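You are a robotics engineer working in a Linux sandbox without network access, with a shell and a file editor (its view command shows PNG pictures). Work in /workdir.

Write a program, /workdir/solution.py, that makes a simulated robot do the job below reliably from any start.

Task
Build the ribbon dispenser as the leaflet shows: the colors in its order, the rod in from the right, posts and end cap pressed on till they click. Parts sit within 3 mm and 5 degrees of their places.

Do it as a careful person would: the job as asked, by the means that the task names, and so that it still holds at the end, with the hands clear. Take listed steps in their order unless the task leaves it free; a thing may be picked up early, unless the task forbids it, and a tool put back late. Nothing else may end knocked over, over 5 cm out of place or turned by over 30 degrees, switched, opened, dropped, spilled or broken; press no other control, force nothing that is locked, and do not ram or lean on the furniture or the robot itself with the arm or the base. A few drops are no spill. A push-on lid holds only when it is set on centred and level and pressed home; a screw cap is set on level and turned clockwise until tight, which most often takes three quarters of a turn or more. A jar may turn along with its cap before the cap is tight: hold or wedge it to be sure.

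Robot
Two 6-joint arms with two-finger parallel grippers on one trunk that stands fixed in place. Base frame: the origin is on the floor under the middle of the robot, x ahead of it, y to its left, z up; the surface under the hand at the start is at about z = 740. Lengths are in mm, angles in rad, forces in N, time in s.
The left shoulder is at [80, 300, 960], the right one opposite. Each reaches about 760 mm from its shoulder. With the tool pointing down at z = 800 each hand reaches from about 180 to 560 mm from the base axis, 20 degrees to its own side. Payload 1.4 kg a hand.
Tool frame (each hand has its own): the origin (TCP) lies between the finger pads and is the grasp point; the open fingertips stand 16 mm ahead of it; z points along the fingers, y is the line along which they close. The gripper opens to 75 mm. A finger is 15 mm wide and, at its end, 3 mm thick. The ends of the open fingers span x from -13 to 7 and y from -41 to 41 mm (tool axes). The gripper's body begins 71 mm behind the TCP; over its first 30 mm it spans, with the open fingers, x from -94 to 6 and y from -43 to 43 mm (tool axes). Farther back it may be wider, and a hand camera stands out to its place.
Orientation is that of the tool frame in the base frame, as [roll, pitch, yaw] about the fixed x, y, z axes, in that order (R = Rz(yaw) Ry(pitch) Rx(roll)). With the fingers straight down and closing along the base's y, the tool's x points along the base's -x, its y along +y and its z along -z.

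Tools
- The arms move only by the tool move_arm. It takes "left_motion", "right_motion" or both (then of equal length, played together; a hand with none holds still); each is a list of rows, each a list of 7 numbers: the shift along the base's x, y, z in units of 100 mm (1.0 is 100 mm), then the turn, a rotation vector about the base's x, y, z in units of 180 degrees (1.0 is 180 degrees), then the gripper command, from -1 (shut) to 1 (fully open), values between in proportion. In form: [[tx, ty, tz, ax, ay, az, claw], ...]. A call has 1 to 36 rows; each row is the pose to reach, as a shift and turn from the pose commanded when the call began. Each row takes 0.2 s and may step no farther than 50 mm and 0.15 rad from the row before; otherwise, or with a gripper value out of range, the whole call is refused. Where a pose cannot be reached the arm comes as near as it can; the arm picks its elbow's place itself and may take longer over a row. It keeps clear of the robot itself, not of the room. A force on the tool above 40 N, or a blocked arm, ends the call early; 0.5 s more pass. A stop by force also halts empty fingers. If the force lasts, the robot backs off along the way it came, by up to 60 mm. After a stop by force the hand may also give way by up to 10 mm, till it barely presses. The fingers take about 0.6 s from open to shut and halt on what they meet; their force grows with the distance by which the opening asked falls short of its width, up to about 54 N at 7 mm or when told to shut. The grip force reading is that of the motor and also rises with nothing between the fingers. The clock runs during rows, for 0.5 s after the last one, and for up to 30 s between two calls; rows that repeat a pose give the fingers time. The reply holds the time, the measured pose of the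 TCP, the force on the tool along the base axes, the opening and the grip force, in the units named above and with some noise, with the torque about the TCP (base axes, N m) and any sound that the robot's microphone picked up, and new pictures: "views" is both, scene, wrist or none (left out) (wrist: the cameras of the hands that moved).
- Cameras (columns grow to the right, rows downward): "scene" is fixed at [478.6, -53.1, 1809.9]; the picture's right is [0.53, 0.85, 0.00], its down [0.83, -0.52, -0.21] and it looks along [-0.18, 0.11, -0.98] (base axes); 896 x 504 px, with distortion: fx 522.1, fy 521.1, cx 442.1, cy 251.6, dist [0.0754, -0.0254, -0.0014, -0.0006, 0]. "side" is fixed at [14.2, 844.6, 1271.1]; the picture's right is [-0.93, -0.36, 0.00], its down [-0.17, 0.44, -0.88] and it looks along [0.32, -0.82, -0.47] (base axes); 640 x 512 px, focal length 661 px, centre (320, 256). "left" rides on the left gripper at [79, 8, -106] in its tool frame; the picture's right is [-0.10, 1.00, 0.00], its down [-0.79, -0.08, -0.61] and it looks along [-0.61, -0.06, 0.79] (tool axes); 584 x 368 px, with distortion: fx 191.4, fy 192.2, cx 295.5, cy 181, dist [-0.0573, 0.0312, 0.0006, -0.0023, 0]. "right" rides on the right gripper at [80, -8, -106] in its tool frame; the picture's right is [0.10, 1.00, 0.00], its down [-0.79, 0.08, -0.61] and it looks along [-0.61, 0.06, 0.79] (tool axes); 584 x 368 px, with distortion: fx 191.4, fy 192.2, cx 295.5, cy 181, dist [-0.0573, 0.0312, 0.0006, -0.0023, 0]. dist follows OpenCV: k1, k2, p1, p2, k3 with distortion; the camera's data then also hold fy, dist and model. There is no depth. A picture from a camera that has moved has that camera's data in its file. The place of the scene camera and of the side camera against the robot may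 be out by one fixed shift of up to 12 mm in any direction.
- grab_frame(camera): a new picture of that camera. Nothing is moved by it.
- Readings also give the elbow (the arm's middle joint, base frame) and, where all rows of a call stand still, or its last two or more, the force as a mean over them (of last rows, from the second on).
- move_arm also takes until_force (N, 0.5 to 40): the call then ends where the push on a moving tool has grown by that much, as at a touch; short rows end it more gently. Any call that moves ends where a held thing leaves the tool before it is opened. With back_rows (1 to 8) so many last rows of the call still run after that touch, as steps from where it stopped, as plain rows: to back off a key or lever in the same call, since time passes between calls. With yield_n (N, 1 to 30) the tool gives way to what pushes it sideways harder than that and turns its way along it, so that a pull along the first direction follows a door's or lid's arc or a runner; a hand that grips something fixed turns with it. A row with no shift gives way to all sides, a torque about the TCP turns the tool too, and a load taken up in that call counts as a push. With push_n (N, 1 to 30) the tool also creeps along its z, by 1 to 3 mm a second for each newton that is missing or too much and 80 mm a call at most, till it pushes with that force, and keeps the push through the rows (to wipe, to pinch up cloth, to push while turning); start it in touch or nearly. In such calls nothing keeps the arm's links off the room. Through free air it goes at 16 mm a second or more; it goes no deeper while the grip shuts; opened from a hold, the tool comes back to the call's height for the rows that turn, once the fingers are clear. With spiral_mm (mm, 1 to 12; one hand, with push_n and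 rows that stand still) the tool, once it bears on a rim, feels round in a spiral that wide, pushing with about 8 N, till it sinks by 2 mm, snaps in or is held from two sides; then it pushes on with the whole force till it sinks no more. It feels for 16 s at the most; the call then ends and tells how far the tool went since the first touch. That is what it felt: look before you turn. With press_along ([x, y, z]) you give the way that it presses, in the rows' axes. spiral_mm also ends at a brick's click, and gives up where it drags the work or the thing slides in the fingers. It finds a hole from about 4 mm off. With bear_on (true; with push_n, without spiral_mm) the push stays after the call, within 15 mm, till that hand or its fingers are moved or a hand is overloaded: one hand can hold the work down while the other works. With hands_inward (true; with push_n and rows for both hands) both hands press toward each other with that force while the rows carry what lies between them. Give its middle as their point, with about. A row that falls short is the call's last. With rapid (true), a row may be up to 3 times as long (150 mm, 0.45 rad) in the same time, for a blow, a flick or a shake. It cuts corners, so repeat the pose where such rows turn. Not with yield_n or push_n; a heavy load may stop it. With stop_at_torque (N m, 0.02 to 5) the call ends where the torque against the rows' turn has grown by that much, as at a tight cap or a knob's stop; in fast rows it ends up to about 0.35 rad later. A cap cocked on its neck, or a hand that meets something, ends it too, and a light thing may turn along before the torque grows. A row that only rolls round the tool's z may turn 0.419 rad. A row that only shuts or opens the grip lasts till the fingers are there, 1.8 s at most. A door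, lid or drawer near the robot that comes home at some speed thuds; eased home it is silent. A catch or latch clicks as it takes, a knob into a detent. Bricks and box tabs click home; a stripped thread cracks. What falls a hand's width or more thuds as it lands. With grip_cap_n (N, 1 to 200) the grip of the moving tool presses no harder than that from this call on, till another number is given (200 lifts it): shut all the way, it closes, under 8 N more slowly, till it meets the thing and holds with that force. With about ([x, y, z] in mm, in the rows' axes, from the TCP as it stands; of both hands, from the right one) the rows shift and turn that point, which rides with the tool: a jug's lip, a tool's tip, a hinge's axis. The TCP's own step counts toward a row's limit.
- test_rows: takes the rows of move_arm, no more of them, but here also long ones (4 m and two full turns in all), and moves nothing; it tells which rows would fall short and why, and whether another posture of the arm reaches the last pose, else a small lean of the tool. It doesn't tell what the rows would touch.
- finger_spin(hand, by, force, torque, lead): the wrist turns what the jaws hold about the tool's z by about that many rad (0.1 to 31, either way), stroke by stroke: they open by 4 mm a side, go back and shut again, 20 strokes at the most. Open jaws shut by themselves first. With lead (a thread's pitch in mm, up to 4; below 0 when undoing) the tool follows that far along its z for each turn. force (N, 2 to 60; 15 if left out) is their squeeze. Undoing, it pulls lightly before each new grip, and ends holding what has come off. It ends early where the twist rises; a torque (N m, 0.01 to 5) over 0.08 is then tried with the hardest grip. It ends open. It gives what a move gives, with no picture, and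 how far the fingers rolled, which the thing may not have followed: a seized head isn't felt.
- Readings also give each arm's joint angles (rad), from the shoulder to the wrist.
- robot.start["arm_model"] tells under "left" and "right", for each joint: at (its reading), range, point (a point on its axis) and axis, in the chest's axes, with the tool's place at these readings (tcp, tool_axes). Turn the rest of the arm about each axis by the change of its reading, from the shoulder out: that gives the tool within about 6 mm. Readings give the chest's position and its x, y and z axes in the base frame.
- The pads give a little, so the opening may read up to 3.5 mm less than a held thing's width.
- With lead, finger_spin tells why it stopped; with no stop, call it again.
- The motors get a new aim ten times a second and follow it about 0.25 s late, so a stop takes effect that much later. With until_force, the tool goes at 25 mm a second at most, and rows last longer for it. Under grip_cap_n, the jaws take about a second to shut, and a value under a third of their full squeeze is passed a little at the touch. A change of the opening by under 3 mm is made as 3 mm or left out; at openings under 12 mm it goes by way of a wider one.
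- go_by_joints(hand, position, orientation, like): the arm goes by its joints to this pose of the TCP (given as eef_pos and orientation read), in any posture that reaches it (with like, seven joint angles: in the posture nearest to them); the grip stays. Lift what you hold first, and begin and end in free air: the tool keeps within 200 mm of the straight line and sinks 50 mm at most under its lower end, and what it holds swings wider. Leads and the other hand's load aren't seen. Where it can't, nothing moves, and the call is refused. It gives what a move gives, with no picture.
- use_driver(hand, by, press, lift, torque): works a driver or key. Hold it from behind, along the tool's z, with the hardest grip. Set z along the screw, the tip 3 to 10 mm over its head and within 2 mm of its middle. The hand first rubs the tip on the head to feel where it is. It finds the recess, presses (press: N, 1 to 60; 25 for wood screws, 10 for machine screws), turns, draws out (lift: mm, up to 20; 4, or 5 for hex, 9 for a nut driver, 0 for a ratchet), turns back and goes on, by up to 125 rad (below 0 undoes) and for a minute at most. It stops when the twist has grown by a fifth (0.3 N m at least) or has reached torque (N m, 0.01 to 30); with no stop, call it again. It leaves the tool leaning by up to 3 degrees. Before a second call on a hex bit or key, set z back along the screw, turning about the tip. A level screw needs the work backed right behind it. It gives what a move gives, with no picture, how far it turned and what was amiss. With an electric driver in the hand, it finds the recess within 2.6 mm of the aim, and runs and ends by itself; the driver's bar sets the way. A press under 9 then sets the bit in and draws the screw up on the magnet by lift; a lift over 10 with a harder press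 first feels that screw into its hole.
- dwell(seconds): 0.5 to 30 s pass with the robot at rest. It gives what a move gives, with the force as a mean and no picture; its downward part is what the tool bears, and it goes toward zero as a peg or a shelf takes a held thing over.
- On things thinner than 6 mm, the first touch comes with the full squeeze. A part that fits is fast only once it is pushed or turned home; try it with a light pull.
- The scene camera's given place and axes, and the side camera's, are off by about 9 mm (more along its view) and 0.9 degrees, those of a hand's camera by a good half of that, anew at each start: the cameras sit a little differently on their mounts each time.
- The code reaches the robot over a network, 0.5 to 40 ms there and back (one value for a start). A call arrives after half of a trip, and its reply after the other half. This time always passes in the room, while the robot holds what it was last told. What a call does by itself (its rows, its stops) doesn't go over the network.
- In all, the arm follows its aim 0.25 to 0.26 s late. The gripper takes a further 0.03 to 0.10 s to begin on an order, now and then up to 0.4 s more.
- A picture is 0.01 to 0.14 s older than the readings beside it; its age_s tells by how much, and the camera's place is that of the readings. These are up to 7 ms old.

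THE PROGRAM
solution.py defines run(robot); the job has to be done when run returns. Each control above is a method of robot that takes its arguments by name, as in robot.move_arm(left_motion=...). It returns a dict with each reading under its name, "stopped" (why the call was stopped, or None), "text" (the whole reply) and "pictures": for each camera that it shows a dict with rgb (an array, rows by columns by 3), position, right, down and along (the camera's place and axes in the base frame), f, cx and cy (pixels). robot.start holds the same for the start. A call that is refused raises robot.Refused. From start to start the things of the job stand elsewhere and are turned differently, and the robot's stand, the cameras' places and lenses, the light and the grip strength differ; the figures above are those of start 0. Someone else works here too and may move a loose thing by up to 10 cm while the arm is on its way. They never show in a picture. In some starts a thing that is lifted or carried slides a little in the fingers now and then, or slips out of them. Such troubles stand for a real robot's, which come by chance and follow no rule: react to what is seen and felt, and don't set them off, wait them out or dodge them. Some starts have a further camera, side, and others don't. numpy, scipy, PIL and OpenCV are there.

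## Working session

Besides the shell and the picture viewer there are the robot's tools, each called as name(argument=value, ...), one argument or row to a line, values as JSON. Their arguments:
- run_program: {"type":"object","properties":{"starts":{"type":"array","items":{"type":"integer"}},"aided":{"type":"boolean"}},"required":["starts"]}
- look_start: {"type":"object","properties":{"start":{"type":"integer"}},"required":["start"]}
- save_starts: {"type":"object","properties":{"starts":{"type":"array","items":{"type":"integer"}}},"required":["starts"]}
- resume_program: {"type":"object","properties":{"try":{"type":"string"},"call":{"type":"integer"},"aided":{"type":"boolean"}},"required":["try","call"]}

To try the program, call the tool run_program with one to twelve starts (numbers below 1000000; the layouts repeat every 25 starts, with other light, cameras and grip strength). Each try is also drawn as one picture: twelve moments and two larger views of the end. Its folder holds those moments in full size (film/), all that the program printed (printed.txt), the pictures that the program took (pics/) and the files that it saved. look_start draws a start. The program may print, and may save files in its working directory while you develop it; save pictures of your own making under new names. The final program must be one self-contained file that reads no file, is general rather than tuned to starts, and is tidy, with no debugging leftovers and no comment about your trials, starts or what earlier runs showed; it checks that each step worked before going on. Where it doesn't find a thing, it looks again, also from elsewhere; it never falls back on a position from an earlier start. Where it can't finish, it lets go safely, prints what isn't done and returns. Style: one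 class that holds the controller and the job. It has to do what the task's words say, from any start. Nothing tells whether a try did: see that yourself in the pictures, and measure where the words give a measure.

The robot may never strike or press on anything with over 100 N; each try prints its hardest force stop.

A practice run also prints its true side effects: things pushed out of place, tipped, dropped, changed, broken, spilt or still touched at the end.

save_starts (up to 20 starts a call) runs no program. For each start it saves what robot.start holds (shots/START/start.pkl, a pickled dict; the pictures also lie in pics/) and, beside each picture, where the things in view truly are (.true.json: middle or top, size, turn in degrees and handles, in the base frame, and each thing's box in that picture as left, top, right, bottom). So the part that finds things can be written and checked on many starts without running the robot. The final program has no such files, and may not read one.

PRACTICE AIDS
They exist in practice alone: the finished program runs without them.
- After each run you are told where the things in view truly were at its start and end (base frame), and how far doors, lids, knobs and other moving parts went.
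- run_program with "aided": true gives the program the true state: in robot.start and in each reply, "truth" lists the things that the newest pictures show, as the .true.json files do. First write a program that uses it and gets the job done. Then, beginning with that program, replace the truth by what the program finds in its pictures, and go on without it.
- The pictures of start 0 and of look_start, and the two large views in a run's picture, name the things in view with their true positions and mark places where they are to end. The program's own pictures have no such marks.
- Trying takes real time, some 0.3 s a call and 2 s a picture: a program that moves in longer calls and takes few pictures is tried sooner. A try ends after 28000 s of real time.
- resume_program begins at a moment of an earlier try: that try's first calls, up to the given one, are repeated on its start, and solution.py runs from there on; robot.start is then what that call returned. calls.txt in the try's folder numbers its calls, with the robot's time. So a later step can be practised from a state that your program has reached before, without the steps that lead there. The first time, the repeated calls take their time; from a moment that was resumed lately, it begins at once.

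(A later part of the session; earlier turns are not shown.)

```bash
cd /workdir && cat final.sh mk.sh ed.py; cat src/f_job.py
```

```text
#!/bin/sh
cat head.txt src/*.py tail.txt > ${1:-solution.py} && python3 -c "import ast;ast.parse(open('${1:-solution.py}').read())"
#!/bin/sh
cat src/*.py xlib.py $1 > solution.py && python3 -c "import ast;ast.parse(open('solution.py').read())"
def sub(f,a,b):
    f='/workdir/'+(f if '.' in f else f'src/{f}.py')
    s=open(f).read(); assert s.count(a)==1,(f,a[:60],s.count(a)); open(f,'w').write(s.replace(a,b))
def between(f,a,b,new):
    f='/workdir/'+(f if '.' in f else f'src/{f}.py')
    s=open(f).read(); assert s.count(a)==1,(f,a,s.count(a)); i=s.index(a); j=s.index(b,i+1) if b else len(s); open(f,'w').write(s[:i]+new+s[j:])

    def press(self, arm, seat):
        """Press the held part home with growing force until it clicks; the other hand holds against it if it holds the rod."""
        way, other = self.thrust(seat), self.other(arm)

        def push(force):
            self.push({arm: way * force} | ({other: -way * (force + 1.5)} if other.held else {}))

        for force in range(4, 33, 4):
            push(force)
            if seat.part:
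                break
            if self.offset(arm.held, seat)[0] > 5.5:
                raise Halt(f"the {seat.name} bears on its rim")
        push(0)
        seat.presses += 1

    def try_release(self, arm):
        """Open the fingers and shut them again: a part that its seat does not bear is then missed between them."""
        self.grip(arm, arm.width + self.FREE_SPARE)
        self.grip(arm, 0)

    # ------------------------------------------------------------ the job

    def site(self):
        """Where the base is to stand: facing the robot, near both arms, with room to be turned."""
        spots = grid(np.arange(self.edge + 65, 620, 4), np.arange(-160, 240, 4))
        cramp = np.maximum(np.hypot(*BASE_HALF) + 14 - self.ground(self.base).space(spots), 0)
        return flat((*spots[np.argmin(np.linalg.norm(spots - (390, 10), axis=1) + 12 * cramp)], TABLE), -np.pi / 2)

    def place_base(self):
        """Slide the base to its site, then turn it there, with new grips as the arms' reach asks for them."""
        for _ in range(6):
            self.locate(self.base)
            site, now = self.site(), self.base.pose
            shift, turn = site[:3, 3] - now[:3, 3], wrap(yaw_of(site) - yaw_of(now))
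            if np.linalg.norm(shift) < 25 and abs(turn) < 7 * DEG:
                return
            slide = [shifted(now, t * shift) for t in spaced(0, 1, 20 / np.linalg.norm(shift))[1:]] if np.linalg.norm(shift) > 10 else []
            swing = [(slide or [now])[-1] @ turned(EZ, angle) for angle in spaced(0, turn / DEG, 12)[1:]]
            ground, options = self.ground(self.base), []
            for arm in self.arms:
                costs = np.array([ground.costs(arm, pose @ self.base.grips, 35, 39) for pose in [now] + slide + swing])
                for hold, cost in zip(self.base.grips, costs.T):
                    steps = int(np.cumprod(np.isfinite(cost)).sum())
                    if steps > 1:
                        options.append((cost[:steps].mean() + cost[0] - steps, steps - 1, arm, hold))
            if not options:
                raise Halt("no hand can move the base")
            _, steps, arm, hold = min(options, key=lambda option: option[0])
            self.take(arm, self.base, hold, 35, 4)
            for poses in (slide[:steps], swing[:max(steps - len(slide), 0)]):
                self.drag(arm, [pose @ hold for pose in poses])
            self.leave_base(arm)
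            self.look(arm, self.base)
        raise Halt("the base could not be brought to face the robot")

    def drag(self, arm, frames):
        """Move a hand that holds the base through the frames, with the pull that the base's friction is felt to take."""
        last = arm.pose
        for M in frames + frames[-1:]:
            self.play({arm: self.lead(arm, self.line(arm, M, 10, last))})
            arm.load = -np.r_[self.reply[arm.name + "_contact_force"], self.reply[arm.name + "_torque"]] * (1, 1, 0, 0, 0, 1)
            last = M
            if np.linalg.norm(arm.load[:3]) > 22:
                raise Halt("the base sticks")
        if frames:
            self.relax(arm)

    def leave_base(self, arm):
        self.let_go(arm, 4, flat((*self.base.place[:2], TABLE), yaw_of(self.base.pose)))

    def lay_out(self):
        """The seats of the parts, in the leaflet's order."""
        self.seats = (
            [Seat("divider", self.dividers, (x, SLOT_Y, SLOT_FLOOR + DIVIDER_HALF[2]), (0.3, 0.5), -EZ, [BASE_TOP - SLOT_FLOOR]) for x in SLOT_X]
            + [Seat(colour + " spool", [self.spools[colour]], (x, SLOT_Y, REST_Z), ((2, 0.4, 0.3), 0.3), -EZ, [47], drop=9.5)
               for colour, x in zip(self.order, BAY_X)]
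            + [Seat("rod", [self.rod], (-1, SLOT_Y, REST_Z), ((3, 0.4, 0.2), 0.15), -EX, list(SLOT_X[::-1] + ROD_HALF + 1), 1.5, arms=["right"]),
               Seat("end cap", [self.cap], (-102, SLOT_Y, REST_Z), ((2, 0.5, 0.4), 0.5), EX, [14], 0.7, clicks=True, arms=["left"])]
            + [Seat("post", self.posts, (x, PEG_Y, BASE_TOP + POST_HALF), ((0.2, 0.2, 0.8), 0.5), -EZ, [PEG_TOP - BASE_TOP], clicks=True)
               for x in PEG_X]
            + [Seat("bar", [self.bar], (0, PEG_Y, BASE_TOP + POST_HALF + POST_SHOULDER + BAR_HALF[2]), (0.5, 0.5), -EZ, [10])])

    def seat_of(self, part):
        return next(seat for seat in self.seats if part in seat.parts)

    def vacant(self):
        """The first seat that is still empty, or None."""
        return next((seat for seat in self.seats if not seat.part), None)

    def hold_rod(self):
        """Hold the seated rod by its head."""
        arm, seat = self.right, self.seat_of(self.rod)
        way = self.base.pose[:3, :3] @ seat.way
        cost, turn = self.ground(self.rod).holds(arm, self.rod, [self.rod.pose], self.FREE_SPARE + 4, way)
        j = np.argmin(cost + 99 * self.rod.demerits)
        if np.isinf(cost[j]):
            raise Halt("the rod's head is out of reach")
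        self.take(arm, self.rod, self.rod.turns[turn[j]] @ self.rod.grips[j], 2 * HEAD_R, self.FREE_SPARE + 4)
        arm.seat = seat

    def leave_rod(self):
        """Push the rod's head toward the last divider and let go of it there. More force would leave that divider leaning."""
        arm = self.right
        for force in (4.5, 1.6):
            self.push({arm: force * self.base.pose[:3, :3] @ arm.seat.way})
        self.let_go(arm, self.FREE_SPARE, seat=arm.seat)

    def regrip(self, arm, seat):
        """The hand that is to put a held part into its seat, and its frame there; the part changes hands if it has to."""
        part = arm.held
        self.rise(arm)
        for hand in (arm, self.other(arm)):
            if hand is arm or self.hand_over(arm, seat):
                cost, _, planned = self.delivery(hand, [self.course(seat)], self.FREE_SPARE, self.thrust(seat))
                if cost < 6 + 6 * (hand is not arm) and hand.name in seat.arms:
                    return hand, planned
        self.put_aside(part.parent)
        raise Halt(f"the {part.name} was held awkwardly")

    def fit(self, seat):
        """Bring a part to its seat, put it in, and see that it sits. The rod waits if it has knocked a part out of an earlier seat."""
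        for part in self.parts:
            if part is self.base or part.stray:
                self.locate(part)
        if self.rod in seat.parts and self.rod.stray and self.rod.parent not in self.arms:
            self.inspect()
        if seat is not self.vacant():
            return
        arm, planned, engaged = next((arm for arm in self.arms if arm.held in seat.parts), None), None, False
        if arm is None:
            spare = [part for part in seat.parts if not self.seated(part)]
            part = min(spare, key=lambda part: (part.lost, np.linalg.norm(part.place - apply(self.base.pose, seat.local[:3, 3]))))
            arm, hold, width, planned = self.prepare(part, seat)
            engaged = self.engaged(part, seat)
            self.take(arm, part, hold, width, self.FREE_SPARE if engaged else self.PICK_SPARE)
        part = arm.held
        if planned is None:
            arm, planned = self.regrip(arm, seat)
        if not engaged:
            on_base = inv(self.base.pose) @ planned
            self.rise(arm)
            self.travel(arm, self.carry(arm, planned, self.course(seat)[0]))
            self.look(arm, self.base, part)
            if np.linalg.norm((self.base.pose @ on_base - planned)[:3, 3]) > 20:
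                raise Halt("the base has been moved")
            if not seat.way[2]:
                self.glide(arm, self.carry(arm, planned, self.course(seat)[0]), 10)
        if part is self.cap:
            self.hold_rod()
            self.push({self.right: -3 * self.thrust(seat)})
        self.insert(arm, seat, planned)
        if seat.clicks:
            self.press(arm, seat)
        if part is self.rod:
            self.try_release(arm)
        self.let_go(arm, self.FREE_SPARE, seat=seat)
        if part is self.cap:
            self.leave_rod()
        if not seat.part and part is not self.rod:
            self.study(self.shoot(arm.camera), [self.base, part])
            self.locate(part)
            shift, turn = self.misfit(part, seat)
            if shift > 2.5 + np.max(seat.rattle[0]) or turn > 6 or seat.clicks and (seat.presses < 3 or shift > 2):
                raise Halt(f"the {part.name} does not sit right")
        seat.part = part

    def inspect(self):
        """Look at the dispenser from both sides. A seat counts as empty again if the pictures speak against its part."""
        self.locate(self.base)
        evidence = {seat: 0.0 for seat in self.seats if seat.part}
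        for seat in evidence:
            self.settle(seat.part, seat)
        for arm in self.arms:
            if picture := self.view(apply(self.base.pose, (-50 * arm.side, SLOT_Y, 82)), [arm]):
                self.study(picture, [self.base] + [seat.part for seat in evidence])
                for seat in evidence:
                    share, count = self.belief.see(picture, [seat.part], self.scene(picture), np.inf)
                    evidence[seat] += self.merit(picture, seat.part, share + 0.1, count)
        for seat in evidence:
            if evidence[seat] < -15 and seat.part not in self.posts:
                seat.part.lost, seat.part.sure, seat.part.stray = True, False, True
                seat.part = None

    def play_taken(self, seat):
        """How far a part sits to the right of the middle of its play. For the end cap, that is a little off where it is pressed on."""
        return apply(inv(self.base.pose), seat.part.place)[0] - seat.local[0, 3] - 0.85 * (seat.part is self.cap)

    def centre(self, seat):
        """Ease a spool to the middle of its bay: the fingertips feel for the dividers' tops, then close just short of holding it."""
        part, width, across, options = seat.part, 2 * SPOOL_HALF, self.base.pose[:3, 0], []
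        ground, halfway = self.ground(*self.spools.values()), shifted(part.pose, 1.2 * EZ - across * self.play_taken(seat) / 2)
        for arm in self.arms:
            cost, turn = ground.holds(arm, part, [halfway], self.FREE_SPARE)
            cost[part.widths != width] = np.inf
            j = cost.argmin()
            options.append((cost[j], arm, inv(part.pose) @ halfway @ part.turns[turn[j]] @ part.grips[j]))
        cost, arm, hold = min(options, key=lambda option: option[0])
        if np.isinf(cost):
            raise Halt(f"the {part.name} is out of reach")
        M = self.reach(arm, part, hold, width, self.FREE_SPARE)
        self.glide(arm, shifted(M, -6 * EZ), 2, False)
        aside = across @ (M[:3, 3] - apply(self.base.pose, seat.local[:3, 3])) + 0.2 * self.play_taken(seat)
        M = shifted(M, EZ * (arm.place[2] + 1.8 - M[2, 3]) - aside * across)
        self.glide(arm, M, 1, False)
        self.home_in(arm, M, (2.5, 0.7, 1.0))
        self.grip(arm, width + 1)
        self.settle(part, seat)
        self.let_go(arm, self.FREE_SPARE)

    def ease_rod(self, seat):
        """Slide the rod along its holes, until the end cap is in the middle of its play."""
        arm, shift = self.right, -self.play_taken(seat) * self.base.pose[:3, 0]
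        self.hold_rod()
        M = shifted(arm.pose, shift)
        self.glide(arm, M, 1, False)
        self.home_in(arm, M, (2.5, 0.6, 2.5))
        self.let_go(arm, self.FREE_SPARE, seat=arm.seat)

    def recover(self, patience):
        """After a mishap: get the hands into free air. They put down what they hold once it has seen more mishaps than `patience`."""
        if any(arm.held for arm in self.arms):
            self.call("dwell", seconds=0.5)
        for arm in filter(self.emptied, self.arms):
            part, seat, arm.held, arm.seat = arm.held, arm.seat, None, None
            if seat and seat.part:
                self.settle(part, seat)
            else:
                self.belief.put(part, part.pose)
                part.lost, part.sure, part.stray = True, False, not part.level
        for arm in self.arms:
            part, seat = arm.held, arm.seat
            if seat or arm.load.any():
                self.relax(arm)
            if part is self.base:
                self.leave_base(arm)
            elif seat and seat.part:
                self.let_go(arm, self.FREE_SPARE, seat=seat)
            elif seat:
                out = max(seat.gates[0] + 15 - self.offset(part, seat)[0], 5) * self.base.pose[:3, :3] @ -seat.way
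                self.glide(arm, shifted(arm.pose, out), 8, False)
                arm.seat = None
            if arm.astray:
                self.glide(arm, shifted(self.above(arm, arm.pose, self.ground()), 15 * EZ), 10, False)
                self.jump(arm, arm.q)
        for arm in self.arms:
            arm.mishaps += 1
            if arm.held and (arm.mishaps > patience or self.confused):
                arm.mishaps = 0
                self.put_aside(arm)
        if self.confused and self.seats:
            self.calibrate()

    def attempt(self, step, *arguments, tries=10):
        """Do a step, trying again after each mishap; a fit that breaks down numerically counts as one."""
        for _ in range(tries):
            try:
                self.recover(2 if step == self.fit else 0)
                return step(*arguments)
            except (Halt, ValueError, cv2.error) as mishap:
                trouble = str(mishap)
        raise Halt(trouble)

    def build(self):
        for arm in self.arms:
            self.attempt(self.jump, arm, arm.readings_for(self.parking(arm)))
        self.attempt(self.survey)
        self.lay_out()
        self.assemble()

    def assemble(self):
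        """Fill the seats in their order. The posts are stood up before the rod is taken, or they might roll away."""
        if not any(seat.part for seat in self.seats):
            self.attempt(self.place_base)
        for seat in itertools.islice(iter(self.vacant, None), 2 * len(self.seats)):
            if self.rod in seat.parts:
                for post, peg in zip(self.posts, self.seats[-3:-1]):
                    self.attempt(self.prepare, post, peg)
            self.attempt(self.fit, seat)
        self.tidy()

    def tidy(self):
        """Put back what has come off. The rod and the spools have play along the rod: bring each near the middle of its place."""
        self.attempt(self.inspect)
        for limit in (1.5, 1.7, 2.0, 2.4):
            empty = [seat for seat in self.seats if not seat.part]
            for seat in empty:
                if seat.parts not in ([self.cap], [self.bar]):
                    raise Halt(f"the {seat.name} has come out of its seat")
                self.attempt(self.fit, seat)
            loose = [seat for seat in self.seats if seat.part is self.cap and abs(self.play_taken(seat)) > limit / 2]
            loose += [seat for seat in self.seats if seat.drop and abs(self.play_taken(seat)) > limit]
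            if not empty + loose:
                return
            for seat in loose:
                with contextlib.suppress(Halt):
                    self.attempt(self.centre if seat.drop else self.ease_rod, seat, tries=2)
            self.attempt(self.inspect)

    def withdraw(self):
        """Leave the hands empty and clear of everything. A part that cannot be put aside is let go just above what is under it."""
        for arm in self.arms:
            for _ in range(2):
                try:
                    self.attempt(self.park, arm, tries=3)
                    break
                except Halt:
                    with contextlib.suppress(Halt):
                        self.glide(arm, shifted(arm.pose, -EZ * (self.headroom(arm, [arm.pose], self.ground())[0] + 14)), 5, False)
                        self.let_go(arm, self.PICK_SPARE)

    def run(self):
        """Do the job, and tell what is not done."""
        try:
            self.build()
        except Halt as trouble:
            print(f"Stopped, because {trouble}.")
            if any(seat.part for seat in self.seats):
                with contextlib.suppress(Halt):
                    self.attempt(self.inspect, tries=2)
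        self.withdraw()
        undone = [seat.name for seat in self.seats if not seat.part or np.any(np.greater(self.misfit(seat.part, seat), (4, 12)))]
        print("Not done: " + (", ".join(undone) or "the whole job") if undone or not self.seats else "The dispenser is built.")
```

```bash
cd /workdir && ls runs/058_start156 runs/058_start156/film; ls runs/058_start156/pics | tail -8; tail -30 runs/058_start156/calls.txt; cat xlib.py; cat ev.sh; cat meas057.py | head -60
```

```text
runs/058_start156:
calls.txt
film
film.png
pics
printed.txt
solution.py

runs/058_start156/film:
00_0s.png
01_34s.png
02_74s.png
03_101s.png
04_129s.png
05_188s.png
06_236s.png
07_339s.png
08_426s.png
09_535s.png
10_749s.png
11_789s.png
490_right.json
490_right.png
493_right.json
493_right.png
503_left.json
503_left.png
507_right.json
507_right.png
432 730.2 s move_arm
433 731.1 s move_arm
434 732.0 s move_arm
435 733.1 s move_arm
436 734.2 s move_arm
437 735.3 s move_arm
438 736.7 s move_arm
439 739.6 s move_arm
440 739.6 s grab_frame
441 744.2 s move_arm
442 748.9 s move_arm
443 748.9 s grab_frame
444 757.1 s move_arm
445 758.9 s move_arm
446 758.9 s grab_frame
447 761.1 s move_arm
448 762.2 s move_arm
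449 763.3 s move_arm
450 764.2 s move_arm
451 765.1 s move_arm
452 766.0 s move_arm
453 767.1 s move_arm
454 769.1 s move_arm
455 774.1 s move_arm
456 774.1 s grab_frame
457 775.5 s move_arm
458 779.7 s move_arm
459 784.0 s move_arm
460 784.0 s grab_frame
461 788.6 s move_arm


import pickle,time,traceback,os,glob,sys,builtins
np.set_printoptions(precision=1,suppress=True,linewidth=170)
LOG=open('log.txt','w')
def say(*a): print(*a,file=LOG,flush=True)
def d6(d): return np.r_[d[:3],d[3:]/DEG]
def overlay(pic,E,k=2):
    im=cv2.resize(pic.rgb[...,::-1].astype(np.uint8),None,fx=k,fy=k,interpolation=cv2.INTER_CUBIC)
    o,s=E.match(np.zeros(len(E.pixel)),1.0)
    for p,ss in zip(E.pixel,s):
        q=(p+.5)*k-.5
        cv2.circle(im,tuple(np.round(q*16).astype(int)),14,(0,255,0) if ss>.5 else (0,200,255) if ss>.15 else (0,0,255),-1,cv2.LINE_AA,4)
    return im
class Spy:
    def __init__(s,r): s.r=r;s.start=r.start;s.n=0;s.note(r.start.get('truth') or []);s.Refused=r.Refused
    def note(s,T):
        old=s.__dict__.setdefault('seen',{});s.latest={}
        for t in T:
            c=np.array(t['centre']);L=old.setdefault(t['name'],[])
            if not any(np.abs(c-p).max()<1.5 for p in L):
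                if s.n>12 and 'divider' not in t['name']: say('        truth',t['name'],c.astype(int).tolist(),t.get('yaw'),t.get('tilt'))
                L.append(c)
    def __getattr__(s,name):
        def call(**k):
            r=s.last=getattr(s.r,name)(**k);s.n+=1
            if r.get('truth'): s.note(r['truth'])
            odd=[l for l in r['text'].split('\n') if name!='grab_frame' and not l.startswith(('stops so far','left_','right_','time_s','chest','left joints','right joints','truth')) and l.strip()]
            if odd: say('   !',s.n,' | '.join(odd)[:300])
            return r
        return call
def nm(o):
    if isinstance(o,(Body,Seat)): return o.name
    if isinstance(o,np.ndarray) and o.shape==(4,4):
        return '<%d %d %d|yaw %d lean %d side %d>'%(*o[:3,3],np.arctan2(-o[0,1],o[1,1])/DEG,np.arctan2(-o[2,0],-o[2,2])/DEG,np.arcsin(np.clip(o[2,1],-1,1))/DEG)
    if isinstance(o,(float,np.floating)): return '%.1f'%o
    if isinstance(o,(tuple,list)): return '('+' '.join(map(nm,o[:6]))+')'
    if isinstance(o,np.ndarray) and o.size>6 or isinstance(o,(Picture,dict)): return '.'
    return str(o)
SC=[]
def spy_see(f):
    def g(self,picture,bodies,scene,*a,**k):
        r=f(self,picture,bodies,scene,*a,**k)
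        if r[1]>=FEW_EDGES and 'limit' not in k: SC.append(f'{bodies[0].name[:4]}{r[0]*10:.0f}')
        return r
    return g
Belief.see=spy_see(Belief.see)
def light(s):
    idx={id(b):i for i,b in enumerate(s.belief.bodies)}
    return dict(cov=s.belief.cov.astype(np.float64),bodies=[(b.name,b.state,idx.get(id(b.parent)),b.local,{k:(v.copy() if isinstance(v,np.ndarray) else v) for k,v in vars(b).items() if k in('lost','sure','stray','faults','slack','q','width','opening')}) for b in s.belief.bodies],
      held=[a.held and s.parts.index(a.held) for a in s.arms],parts=[idx[id(p)] for p in s.parts],order=s.order,edge=s.edge,wall=s.wall,seated=[t.part and s.parts.index(t.part) for t in s.seats])
class X(Builder):
    shots=0
    def shoot(s,camera):
        s.shots+=1;p=super().shoot(camera);r=s.robot.last;d=dict(r['pictures'][camera.name]);d['rgb']=cv2.imencode('.png',np.asarray(d['rgb']))[1];p.number=s.shots
        pickle.dump((light(s),camera.name,d,r.get('truth'),dict(s.robot.latest)),open(f'snap{s.shots:03d}.pkl','wb'));return p
    def dump(s,picture):
        sc=s.scene(picture);E=Edges(picture,[b for b in sc if b.state is not None and b not in s.arms and b is not s.leaflet]+[picture.hands[1]],sc)
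        if not len(E.pixel): return
        E.search(3)
        cv2.imwrite(f'v{picture.number:03d}.jpg',overlay(picture,E))
    def study(s,picture,focus=()):
        SC.clear();r=super().study(picture,focus);s.dump(picture)
        pickle.dump([s.parts.index(p) for p in focus],open(f'snap{picture.number:03d}.pkl','ab'))
        say(f'    v{s.shots} {picture.camera.name[0]} [{",".join(p.name[:4] for p in focus)}]',' '.join(SC),'MISSED '+r[0].name if r else '');return r
    def suppose(s,*a):
        r=super().suppose(*a);s.merits.append(round(r));return r
    merits=[]
    def find(s,pictures,part,*a):
        t=time.process_time();r=super().find(pictures,part,*a);[s.dump(p) for p in pictures]
        say(f'    v{s.shots} find{len(pictures)}',part.name,r,part.place,'z',part.pose[:3,2].round(2).tolist(),'x',part.pose[:3,0].round(2).tolist(),'%.1fs'%(time.process_time()-t),sorted(set(s.merits))[::-1][:3],[round(v) for v in a if v<1e4]);s.merits.clear();return r
    def offset(s,part,seat):
        r=super().offset(part,seat)
        if part.parent in s.arms and sys._getframe(1).f_code.co_name=='insert' and getattr(s,'lastoff',0)!=r[0]: s.lastoff=r[0];say('      off %.1f'%r[0],r[1],'F',np.array(s.reply[part.parent.name+'_contact_force']))
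        return r
    def misfit(s,part,seat):
        if sys._getframe(1).f_code.co_name=='engaged': return super().misfit(part,seat)
        H=s.base.pose@seat.local;G=part.nearest(H,part.pose);Rb=s.base.pose[:3,:3]
        say('    misfit',seat.name,Rb.T@(part.place-H[:3,3]),Rb.T@rotvec(part.pose[:3,:3]@G[:3,:3].T)/DEG,'doubt',d6(s.belief.doubt(part,s.base)))
        return super().misfit(part,seat)
    def inspect(s):
        super().inspect();say('    PLAY',np.array([s.play_taken(t) for t in s.seats[4:11] if t.part]))
    def grip(s,arm,o):
        super().grip(arm,o)
        if o==31: say('    centre',arm.width,arm.place,s.reply[arm.name+'_contact_force'])
        if o==0: say('    shut',arm.width,s.reply[arm.name+'_grip_force'])
    def play(s,aims,**k):
        super().play(aims,**k)
        if sys._getframe(1).f_code.co_name in('push','drag'): say('      ',[(a.name[0],a.place.round(1).tolist(),s.reply[a.name+'_contact_force'],s.reply[a.name+'_torque']) for a in aims])
    def attempt(s,step,*a,**k):
        r=s.robot;s.robot=None;pic=s.__dict__.pop('pic',None)
        pickle.dump((s.__dict__|{'reply':None},r.n),open(f'state{r.n:04d}.pkl','wb'));s.robot=r
        return super().attempt(step,*a,**k)
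def traced(name):
    f=getattr(X,name)
    def g(s,*a,**k):
        t=time.process_time()
        if name not in('plan','misfit','site','vantage','meeting'): say(f'{s.robot.n} {s.reply["time_s"]:.0f}s {name}',*map(nm,a))
        try: r=f(s,*a,**k)
        except (ValueError,cv2.error) as e:
            say('CRASH',name,traceback.format_exc()[-500:]);raise
        except Halt as e:
            if name=='build': say('FAILED',e)
            if name in('fit','place_base','recover','prepare','inspect','centre','ease_rod'): say('HALT',e)
            raise
        if name in('plan','misfit','site','vantage','meeting'): say(f'  {name} ->',nm(r),'%.1fs'%(time.process_time()-t))
        return r
    setattr(X,name,g)
for n in 'try_release survey sweep hand_over calibrate put_aside pinpoint fit inspect centre ease_rod place_base prepare take set_down insert press park plan site vantage meeting'.split(): traced(n)
def refresh(x):
    for k,v in dict(shunned=[],credible=65.,confused=False).items(): x.__dict__.setdefault(k,v)
    for p in x.parts:
        f={'base':base,'divider':divider,'rod':rod,'end cap':cap,'post':post,'bar':bar,'spool board':lambda:Part('spool board',spool_board_shape()),'rod board':lambda:Part('rod board',rod_board_shape())}.get(p.name) or (lambda:spool(p.name.split()[0]))
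        p.__dict__.update({k:v for k,v in vars(f()).items() if k not in('parent','local','state','lost','sure','stray','doubted','refuted') or k not in vars(p)})
    for b in x.belief.bodies+x.hands+[x.trunk,x.leaflet]: b.__dict__.setdefault('plate',False)
    x.trunk.solids,x.leaflet.solids=trunk_shape(),leaflet_shape()
    for a in x.arms:
        n=Arm(a.name,a.side);a.__dict__.update({k:v for k,v in vars(n).items() if k not in vars(a) or k=='solids'})
        for f,g in zip(a.fingers,n.fingers): f.solids=g.solids
def run(robot):
    import types
    m=types.ModuleType(__name__);m.__dict__.update(globals());sys.modules[__name__]=m
    if robot.start['time_s']>0:
        x=X.__new__(X);src=open('/workdir/resume.txt').read().strip();d,n=pickle.load(open(src,'rb'));x.__dict__.update(d);x.robot=Spy(robot);x.robot.n=n;x.reply=robot.start
        say('resumed',src)
        refresh(x)
        old=[s.part for s in x.seats];x.lay_out()
        for s,p in zip(x.seats,old): s.part=p
    else: x=X(Spy(robot))
    try:
        if robot.start['time_s']>0: X.build=X.assemble
        traced('build');x.run()
    except Exception: say('CRASH',traceback.format_exc()[-1500:]);print(traceback.format_exc()[-150:])
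    [s.part and x.misfit(s.part,s) for s in x.seats];say('END',sum(bool(s.part) for s in x.seats),x.shots,'pictures, cpu',round(time.process_time()),'odd',[round(a.oddness()) for a in x.arms],__import__('resource').getrusage(0).ru_maxrss//1024,'MB')
#!/bin/sh
# ev.sh NNN : troubles of each start of a run
for d in runs/$1_start*; do echo "== $d $(grep -h '^END' $d/log.txt) adj:$(grep -c ' centre ' $d/log.txt) pin:$(grep -c ' pinpoint ' $d/log.txt) cal:$(grep -c ' calibrate' $d/log.txt) sets:$(grep -c ' set_down ' $d/log.txt)"; grep -h "HALT\|FAILED\|CRASH\|INJECT\|GAVE\|   !" $d/log.txt | grep -v "heard: snap\|heard: click" | cut -c1-130 | awk '!s[$0]++' | head -${2:-8}; done
import numpy as np
D={
134:((396,10,-91),[(415,-74,-91),(416,-32,-90),(416,10,-91),(416,52,-90),(417,95,-91)],[(417,73,-1),(415,31,-1),(416,-10,0),(416,-51,-1)],(415,9,179),(348,10,90),(416,110,0),[(348,-73),(349,95)]),
135:((383,64,-89),[(405,-20,-89),(404,22,-89),(403,64,-89),(402,107,-89),(401,147,-89)],[(402,126,-179),(403,87,-179),(403,43,1),(405,3,-179)],(404,64,-179),(335,63,-89),(401,165,-180),[(337,-21),(333,147)]),
136:((381,-27,-90),[(401,-112,-90),(401,-70,-90),(400,-28,-90),(401,15,-90),(401,57,-90)],[(400,35,0),(400,-6,0),(401,-49,0),(401,-90,0)],(400,-28,180),(333,-27,-90),(401,73,0),[(333,-112),(333,56)]),
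137:((381,34,-89),[(402,-48,-89),(401,-8,-89),(401,34,-89),(400,76,-89),(399,118,-89)],[(400,97,1),(401,57,1),(401,15,0),(402,-28,1)],(400,36,-179),(333,34,-89),(398,137,1),[(334,-51),(332,117)]),
138:((396,1,-91),[(415,-83,-91),(415,-41,-91),(416,1,-91),(416,42,-91),(417,85,-91)],[(416,63,-1),(416,20,-1),(417,-20,180),(416,-61,-1)],(415,0,179),(348,2,89),(416,101,-1),[(347,-82),(349,86)]),
139:((395,166,-90),[(415,82,-90),(415,125,-90),(415,167,-90),(415,209,-90),(414,250,-90)],[(414,228,1),(415,188,0),(416,146,-180),(415,103,0)],(414,166,-180),(347,167,-90),(413,267,0),[(348,82),(347,250)]),
140:((355,138,-88),[(378,54,-88),(377,97,-88),(376,139,-88),(374,181,-88),(373,222,-88)],[(374,201,-178),(375,160,-178),(376,118,-178),(377,77,-178)],(377,138,-178),(307,136,-88),(374,238,2),[(310,52),(305,220)]),
141:((388,-2,-89),[(410,-86,-89),(409,-44,-89),(408,-2,-88),(407,40,-89),(406,81,-89)],[(407,61,1),(408,20,1),(408,-23,1),(409,-63,1)],(407,-2,-179),(340,-3,-89),(405,99,1),[(342,-87),(338,81)]),
142:((459,7,-89),[(479,-76,-89),(479,-35,-89),(479,7,-89),(478,49,-89),(478,92,-89)],[(478,72,-179),(477,29,1),(478,-13,1),(480,-55,1)],(479,7,-180),(411,7,-89),(478,108,-180),[(412,-78),(409,90)]),
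143:((406,14,-90),[(426,-70,-90),(426,-28,-90),(425,14,-90),(425,56,-90),(425,97,-90)],[(426,78,0),(425,36,0),(426,-7,0),(426,-47,1)],(425,13,-180),(358,13,90),(424,114,0),[(358,-70),(358,98)]),
144:((474,33,-91),[(492,-51,-91),(493,-9,-91),(494,33,-91),(495,75,-91),(496,116,-91)],[(496,97,179),(493,53,-1),(493,12,179),(492,-30,-1)],(495,33,179),(426,35,-91),(497,134,-1),[(424,-50),(428,118)]),
145:((380,124,-89),[(402,41,-89),(401,83,-89),(400,125,-89),(399,166,-89),(398,208,-89)],[(400,186,-179),(400,146,-179),(399,103,-179),(400,63,-179)],(400,125,-179),(332,123,-89),(398,226,1),[(333,40),(331,208)]),
}
for n,(b,dv,sp,rod,bar,cap,po) in D.items():
    p=np.array(po,float); a=np.arctan2(*(p[0]-p[1])[::-1]); R=np.array([[np.cos(a),-np.sin(a)],[np.sin(a),np.cos(a)]])
    o=(np.array(b[:2])+2*(p.mean(0)+R@(0,48)))/3
    L=lambda q:R.T@(np.array(q[:2])-o)
    e=lambda qs,ws:[np.linalg.norm(L(q)-w) for q,w in zip(qs,ws)]
    t=max(abs((q[2]-b[2]+45)%90-45) for q in dv+sp+[rod,bar,cap])
    print(n,'div %.1f'%max(e(dv,[(x,20) for x in (84,42,0,-42,-84)])),'spools',np.round(e(sp,[(x,20) for x in (-63,-21,21,63)]),1),'rod',np.round(L(rod)-(0,20),1),'cap',np.round(L(cap)-(0,20),1),'bar %.1f'%e([bar],[(0,-48)])[0],'turn',t)
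```

```bash
cd /workdir && grep -n "def misfit" -A22 src/e_control.py; grep -n "def settle" -A18 src/e_control.py; grep -n "def merit" -A22 src/e_control.py; grep -n "def offset" -A14 src/e_control.py; cat mont53.py
```

```text
846:    def misfit(self, part, seat):
847-        """How far a part is from a seat, in mm and degrees."""
848-        off = gap(part.nearest(self.base.pose @ seat.local, part.pose), part.pose)
849-        return np.linalg.norm(off[:3]), np.linalg.norm(off[3:]) / DEG
850-
851-    def insert(self, arm, seat, planned):
852-        """Lead the held part through the gates of its seat, trying again a little shifted and turned wherever it bears on a rim.
853-
854-        If there is a doubt about how it is held, the other hand's camera watches it at the first gate.
855-        """
856-        part, arm.seat, eyes = arm.held, seat, [arm]
857-        doubtful, watched, hold = part is self.rod or part.stray, False, part.local
858-
859-        def aim(*where):
860-            return self.carry(arm, planned, self.base.pose @ seat.before(*where))
861-
862-        def look():
863-            self.belief.loosen(self.base, self.base.play((0.5, 0.5, 0), (0, 0, 0.2)))
864-            self.belief.loosen(part, part.play((1, 0.1, 1), (0.3, 1, 0.3), arm.pose))
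865-            for eye in eyes:
866-                self.look(eye, self.base, part)
867-            slid = gap(hold, part.nearest(part.local, hold))
868-            if np.linalg.norm(slid[:3]) > 15 or np.linalg.norm(slid[3:]) > 8 * DEG:
636:    def settle(self, part, seat):
637-        """Expect a part in its seat."""
638-        self.belief.put(part, part.nearest(self.base.pose @ seat.local, part.pose), self.base)
639-        self.belief.loosen(part, part.play(*seat.rattle, self.base.pose @ seat.local))
640-
641-    def let_go(self, arm, spare, pose=None, seat=None):
642-        """Open the fingers by `spare` and rise from the part, which is left at about `pose`, or in a seat."""
643-        part, opening, arm.held, arm.seat = arm.held, arm.width + spare, None, None
644-        if part:
645-            part.stray = False
646-        if seat and seat.drop:
647-            self.grip(arm, arm.width + 3.5)
648-        if seat:
649-            self.settle(part, seat)
650-        elif part:
651-            self.belief.put(part, part.pose if pose is None else pose)
652-            self.belief.loosen(part, part.play((3, 3, 0.05), (0.01, 0.01, 2)) if part is self.base else part.play((3, 3, 0.3), (1, 1, 5)))
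653-        self.grip(arm, opening)
654-        if arm.load.any():
248:    def merit(self, picture, part, share, count):
249-        """How much of a picture speaks for a part where it is believed to be, given the share of its edges that was found."""
250-        return count * (2 * share - 1) + colour_gain(picture, part, [body for body in self.scene(picture) if body is not part])
251-
252-    def suppose(self, pictures, part, M, ground):
253-        """Try a guess at a part's frame against some pictures, and give its merit. With only one, the part has to lie on the ground."""
254-        group = [part] + [body for body in self.parts if body.parent is part and not body.lost]
255-
256-        def fit(M, shift, turn, pictures, limit):
257-            self.belief.put(part, M)
258-            self.belief.loosen(part, part.play(shift, turn))
259-            return [self.belief.see(picture, group, self.scene(picture, part), limit=limit if picture is pictures[0] else 5 * limit)
260-                    for picture in pictures]
261-
262-        spread = ((6, 6, 0.1), (0.03, 0.03, 4)) if part.level else ((4, 4, 2), 10 if part.stray else (3, 3, 12))
263-        if fit(M, *spread, pictures[:1], 8.0 if part.level else 4.5)[0][0] < 0.5:
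264-            return 0.0
265-        if part.level:
266-            fits = fit(flat((*part.place[:2], TABLE), yaw_of(part.pose)), (40, 40, 0.1), (0.03, 0.03, 5), pictures, 4.5)
267-        elif len(pictures) == 1:
268-            fits = fit(ground.landing(part, unit(part.place - pictures[0].camera.place)), (15, 15, 0.5), (1.5, 1.5, 8), pictures, 4.5)
269-        else:
270-            fit(part.pose, 12, 12, pictures, 6.0)
834:    def offset(self, part, seat):
835-        """How far a part's leading end is from home along the seat's way, and how far off that line (base axes)."""
836-        home = self.base.pose @ seat.before(0)
837-        tip = seat.way * np.max(part.points @ seat.way)
838-        off = apply(inv(home), apply(part.pose @ inv(part.nearest(home, part.pose)) @ home, tip)) - tip
839-        return -off @ seat.way, off - seat.way * (off @ seat.way)
840-
841-    def engaged(self, part, seat):
842-        """Whether a part is on its way into a seat, past the first gate."""
843-        left, aside = self.offset(part, seat)
844-        return -5 < left < seat.gates[0] - 3 and np.linalg.norm(aside) < 6 and self.misfit(part, seat)[1] < 12
845-
846-    def misfit(self, part, seat):
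847-        """How far a part is from a seat, in mm and degrees."""
848-        off = gap(part.nearest(self.base.pose @ seat.local, part.pose), part.pose)
import sys,glob,re,cv2,numpy as np
def around(start,call,before=1,after=4):
    d=f'runs/053_start{start}'
    calls=[l.split() for l in open(d+'/calls.txt')]
    grabs=[int(c[0]) for c in calls if c[-1]=='grab_frame']
    pics=sorted(p for p in glob.glob(d+'/pics/*') if p.endswith(('png','jpg')) and not re.search(r'/000_',p))
    assert len(pics)==len(grabs),(len(pics),len(grabs))
    k=sum(g<call for g in grabs); row=[]
    for i in range(k-before,k+after):
        im=cv2.resize(cv2.imread(pics[i]),(400,252)); cv2.putText(im,f'{start} ev{call} call{grabs[i]}',(4,16),0,.5,(0,255,255),1); row.append(im)
    return np.hstack(row)
cv2.imwrite('tmp/m53a.png',np.vstack([around(*e) for e in [(122,430),(124,78),(128,208),(129,116),(133,212),(133,408)]]))
cv2.imwrite('tmp/m53b.png',np.vstack([around(*e,2,3) for e in [(122,100),(122,138),(122,405),(122,468),(125,85)]]))
cv2.imwrite('tmp/m53c.png',np.vstack([around(*e,2,3) for e in [(127,48),(127,109),(130,114),(133,306)]]))
```

View /workdir/runs/058_start156/film.png

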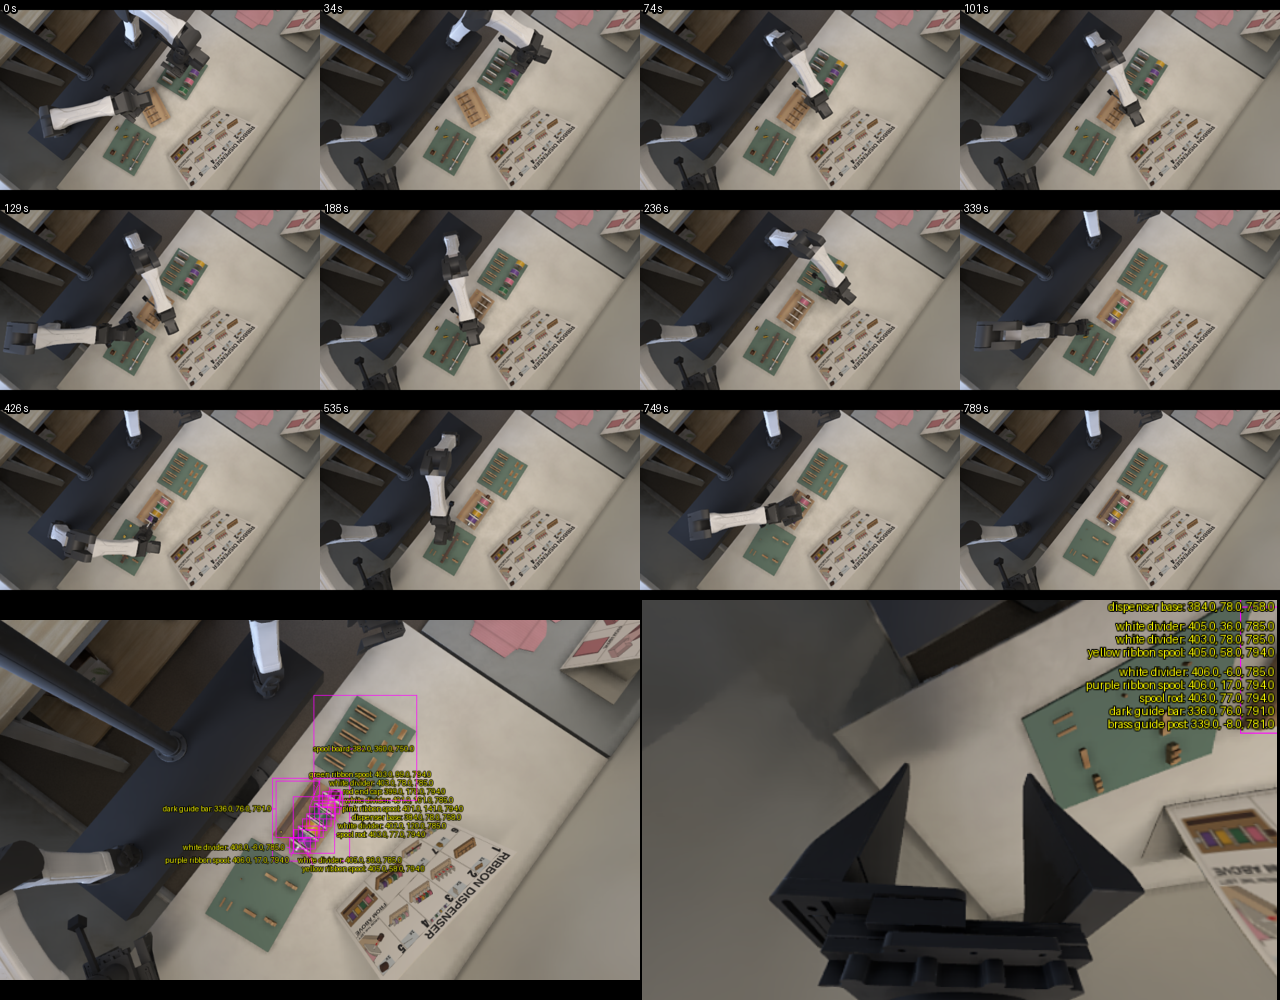

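```bash
cd /workdir && python3 -c "
import cv2,glob,numpy as np
p=sorted(glob.glob('runs/058_start156/pics/*.png'))[-12:]
print(p)
ims=[cv2.imread(x) for x in p]
for im,x in zip(ims,p): cv2.putText(im,x.split('/')[-1],(4,16),0,.5,(0,255,255),1)
cv2.imwrite('tmp/m156.png',np.vstack([np.hstack(ims[i:i+3]) for i in range(0,12,3)]))
"
```

```text
['runs/058_start156/pics/429_right.png', 'runs/058_start156/pics/432_left.png', 'runs/058_start156/pics/444_left.png', 'runs/058_start156/pics/458_left.png', 'runs/058_start156/pics/462_right.png', 'runs/058_start156/pics/466_right.png', 'runs/058_start156/pics/475_left.png', 'runs/058_start156/pics/486_left.png', 'runs/058_start156/pics/490_right.png', 'runs/058_start156/pics/493_right.png', 'runs/058_start156/pics/503_left.png', 'runs/058_start156/pics/507_right.png']
```

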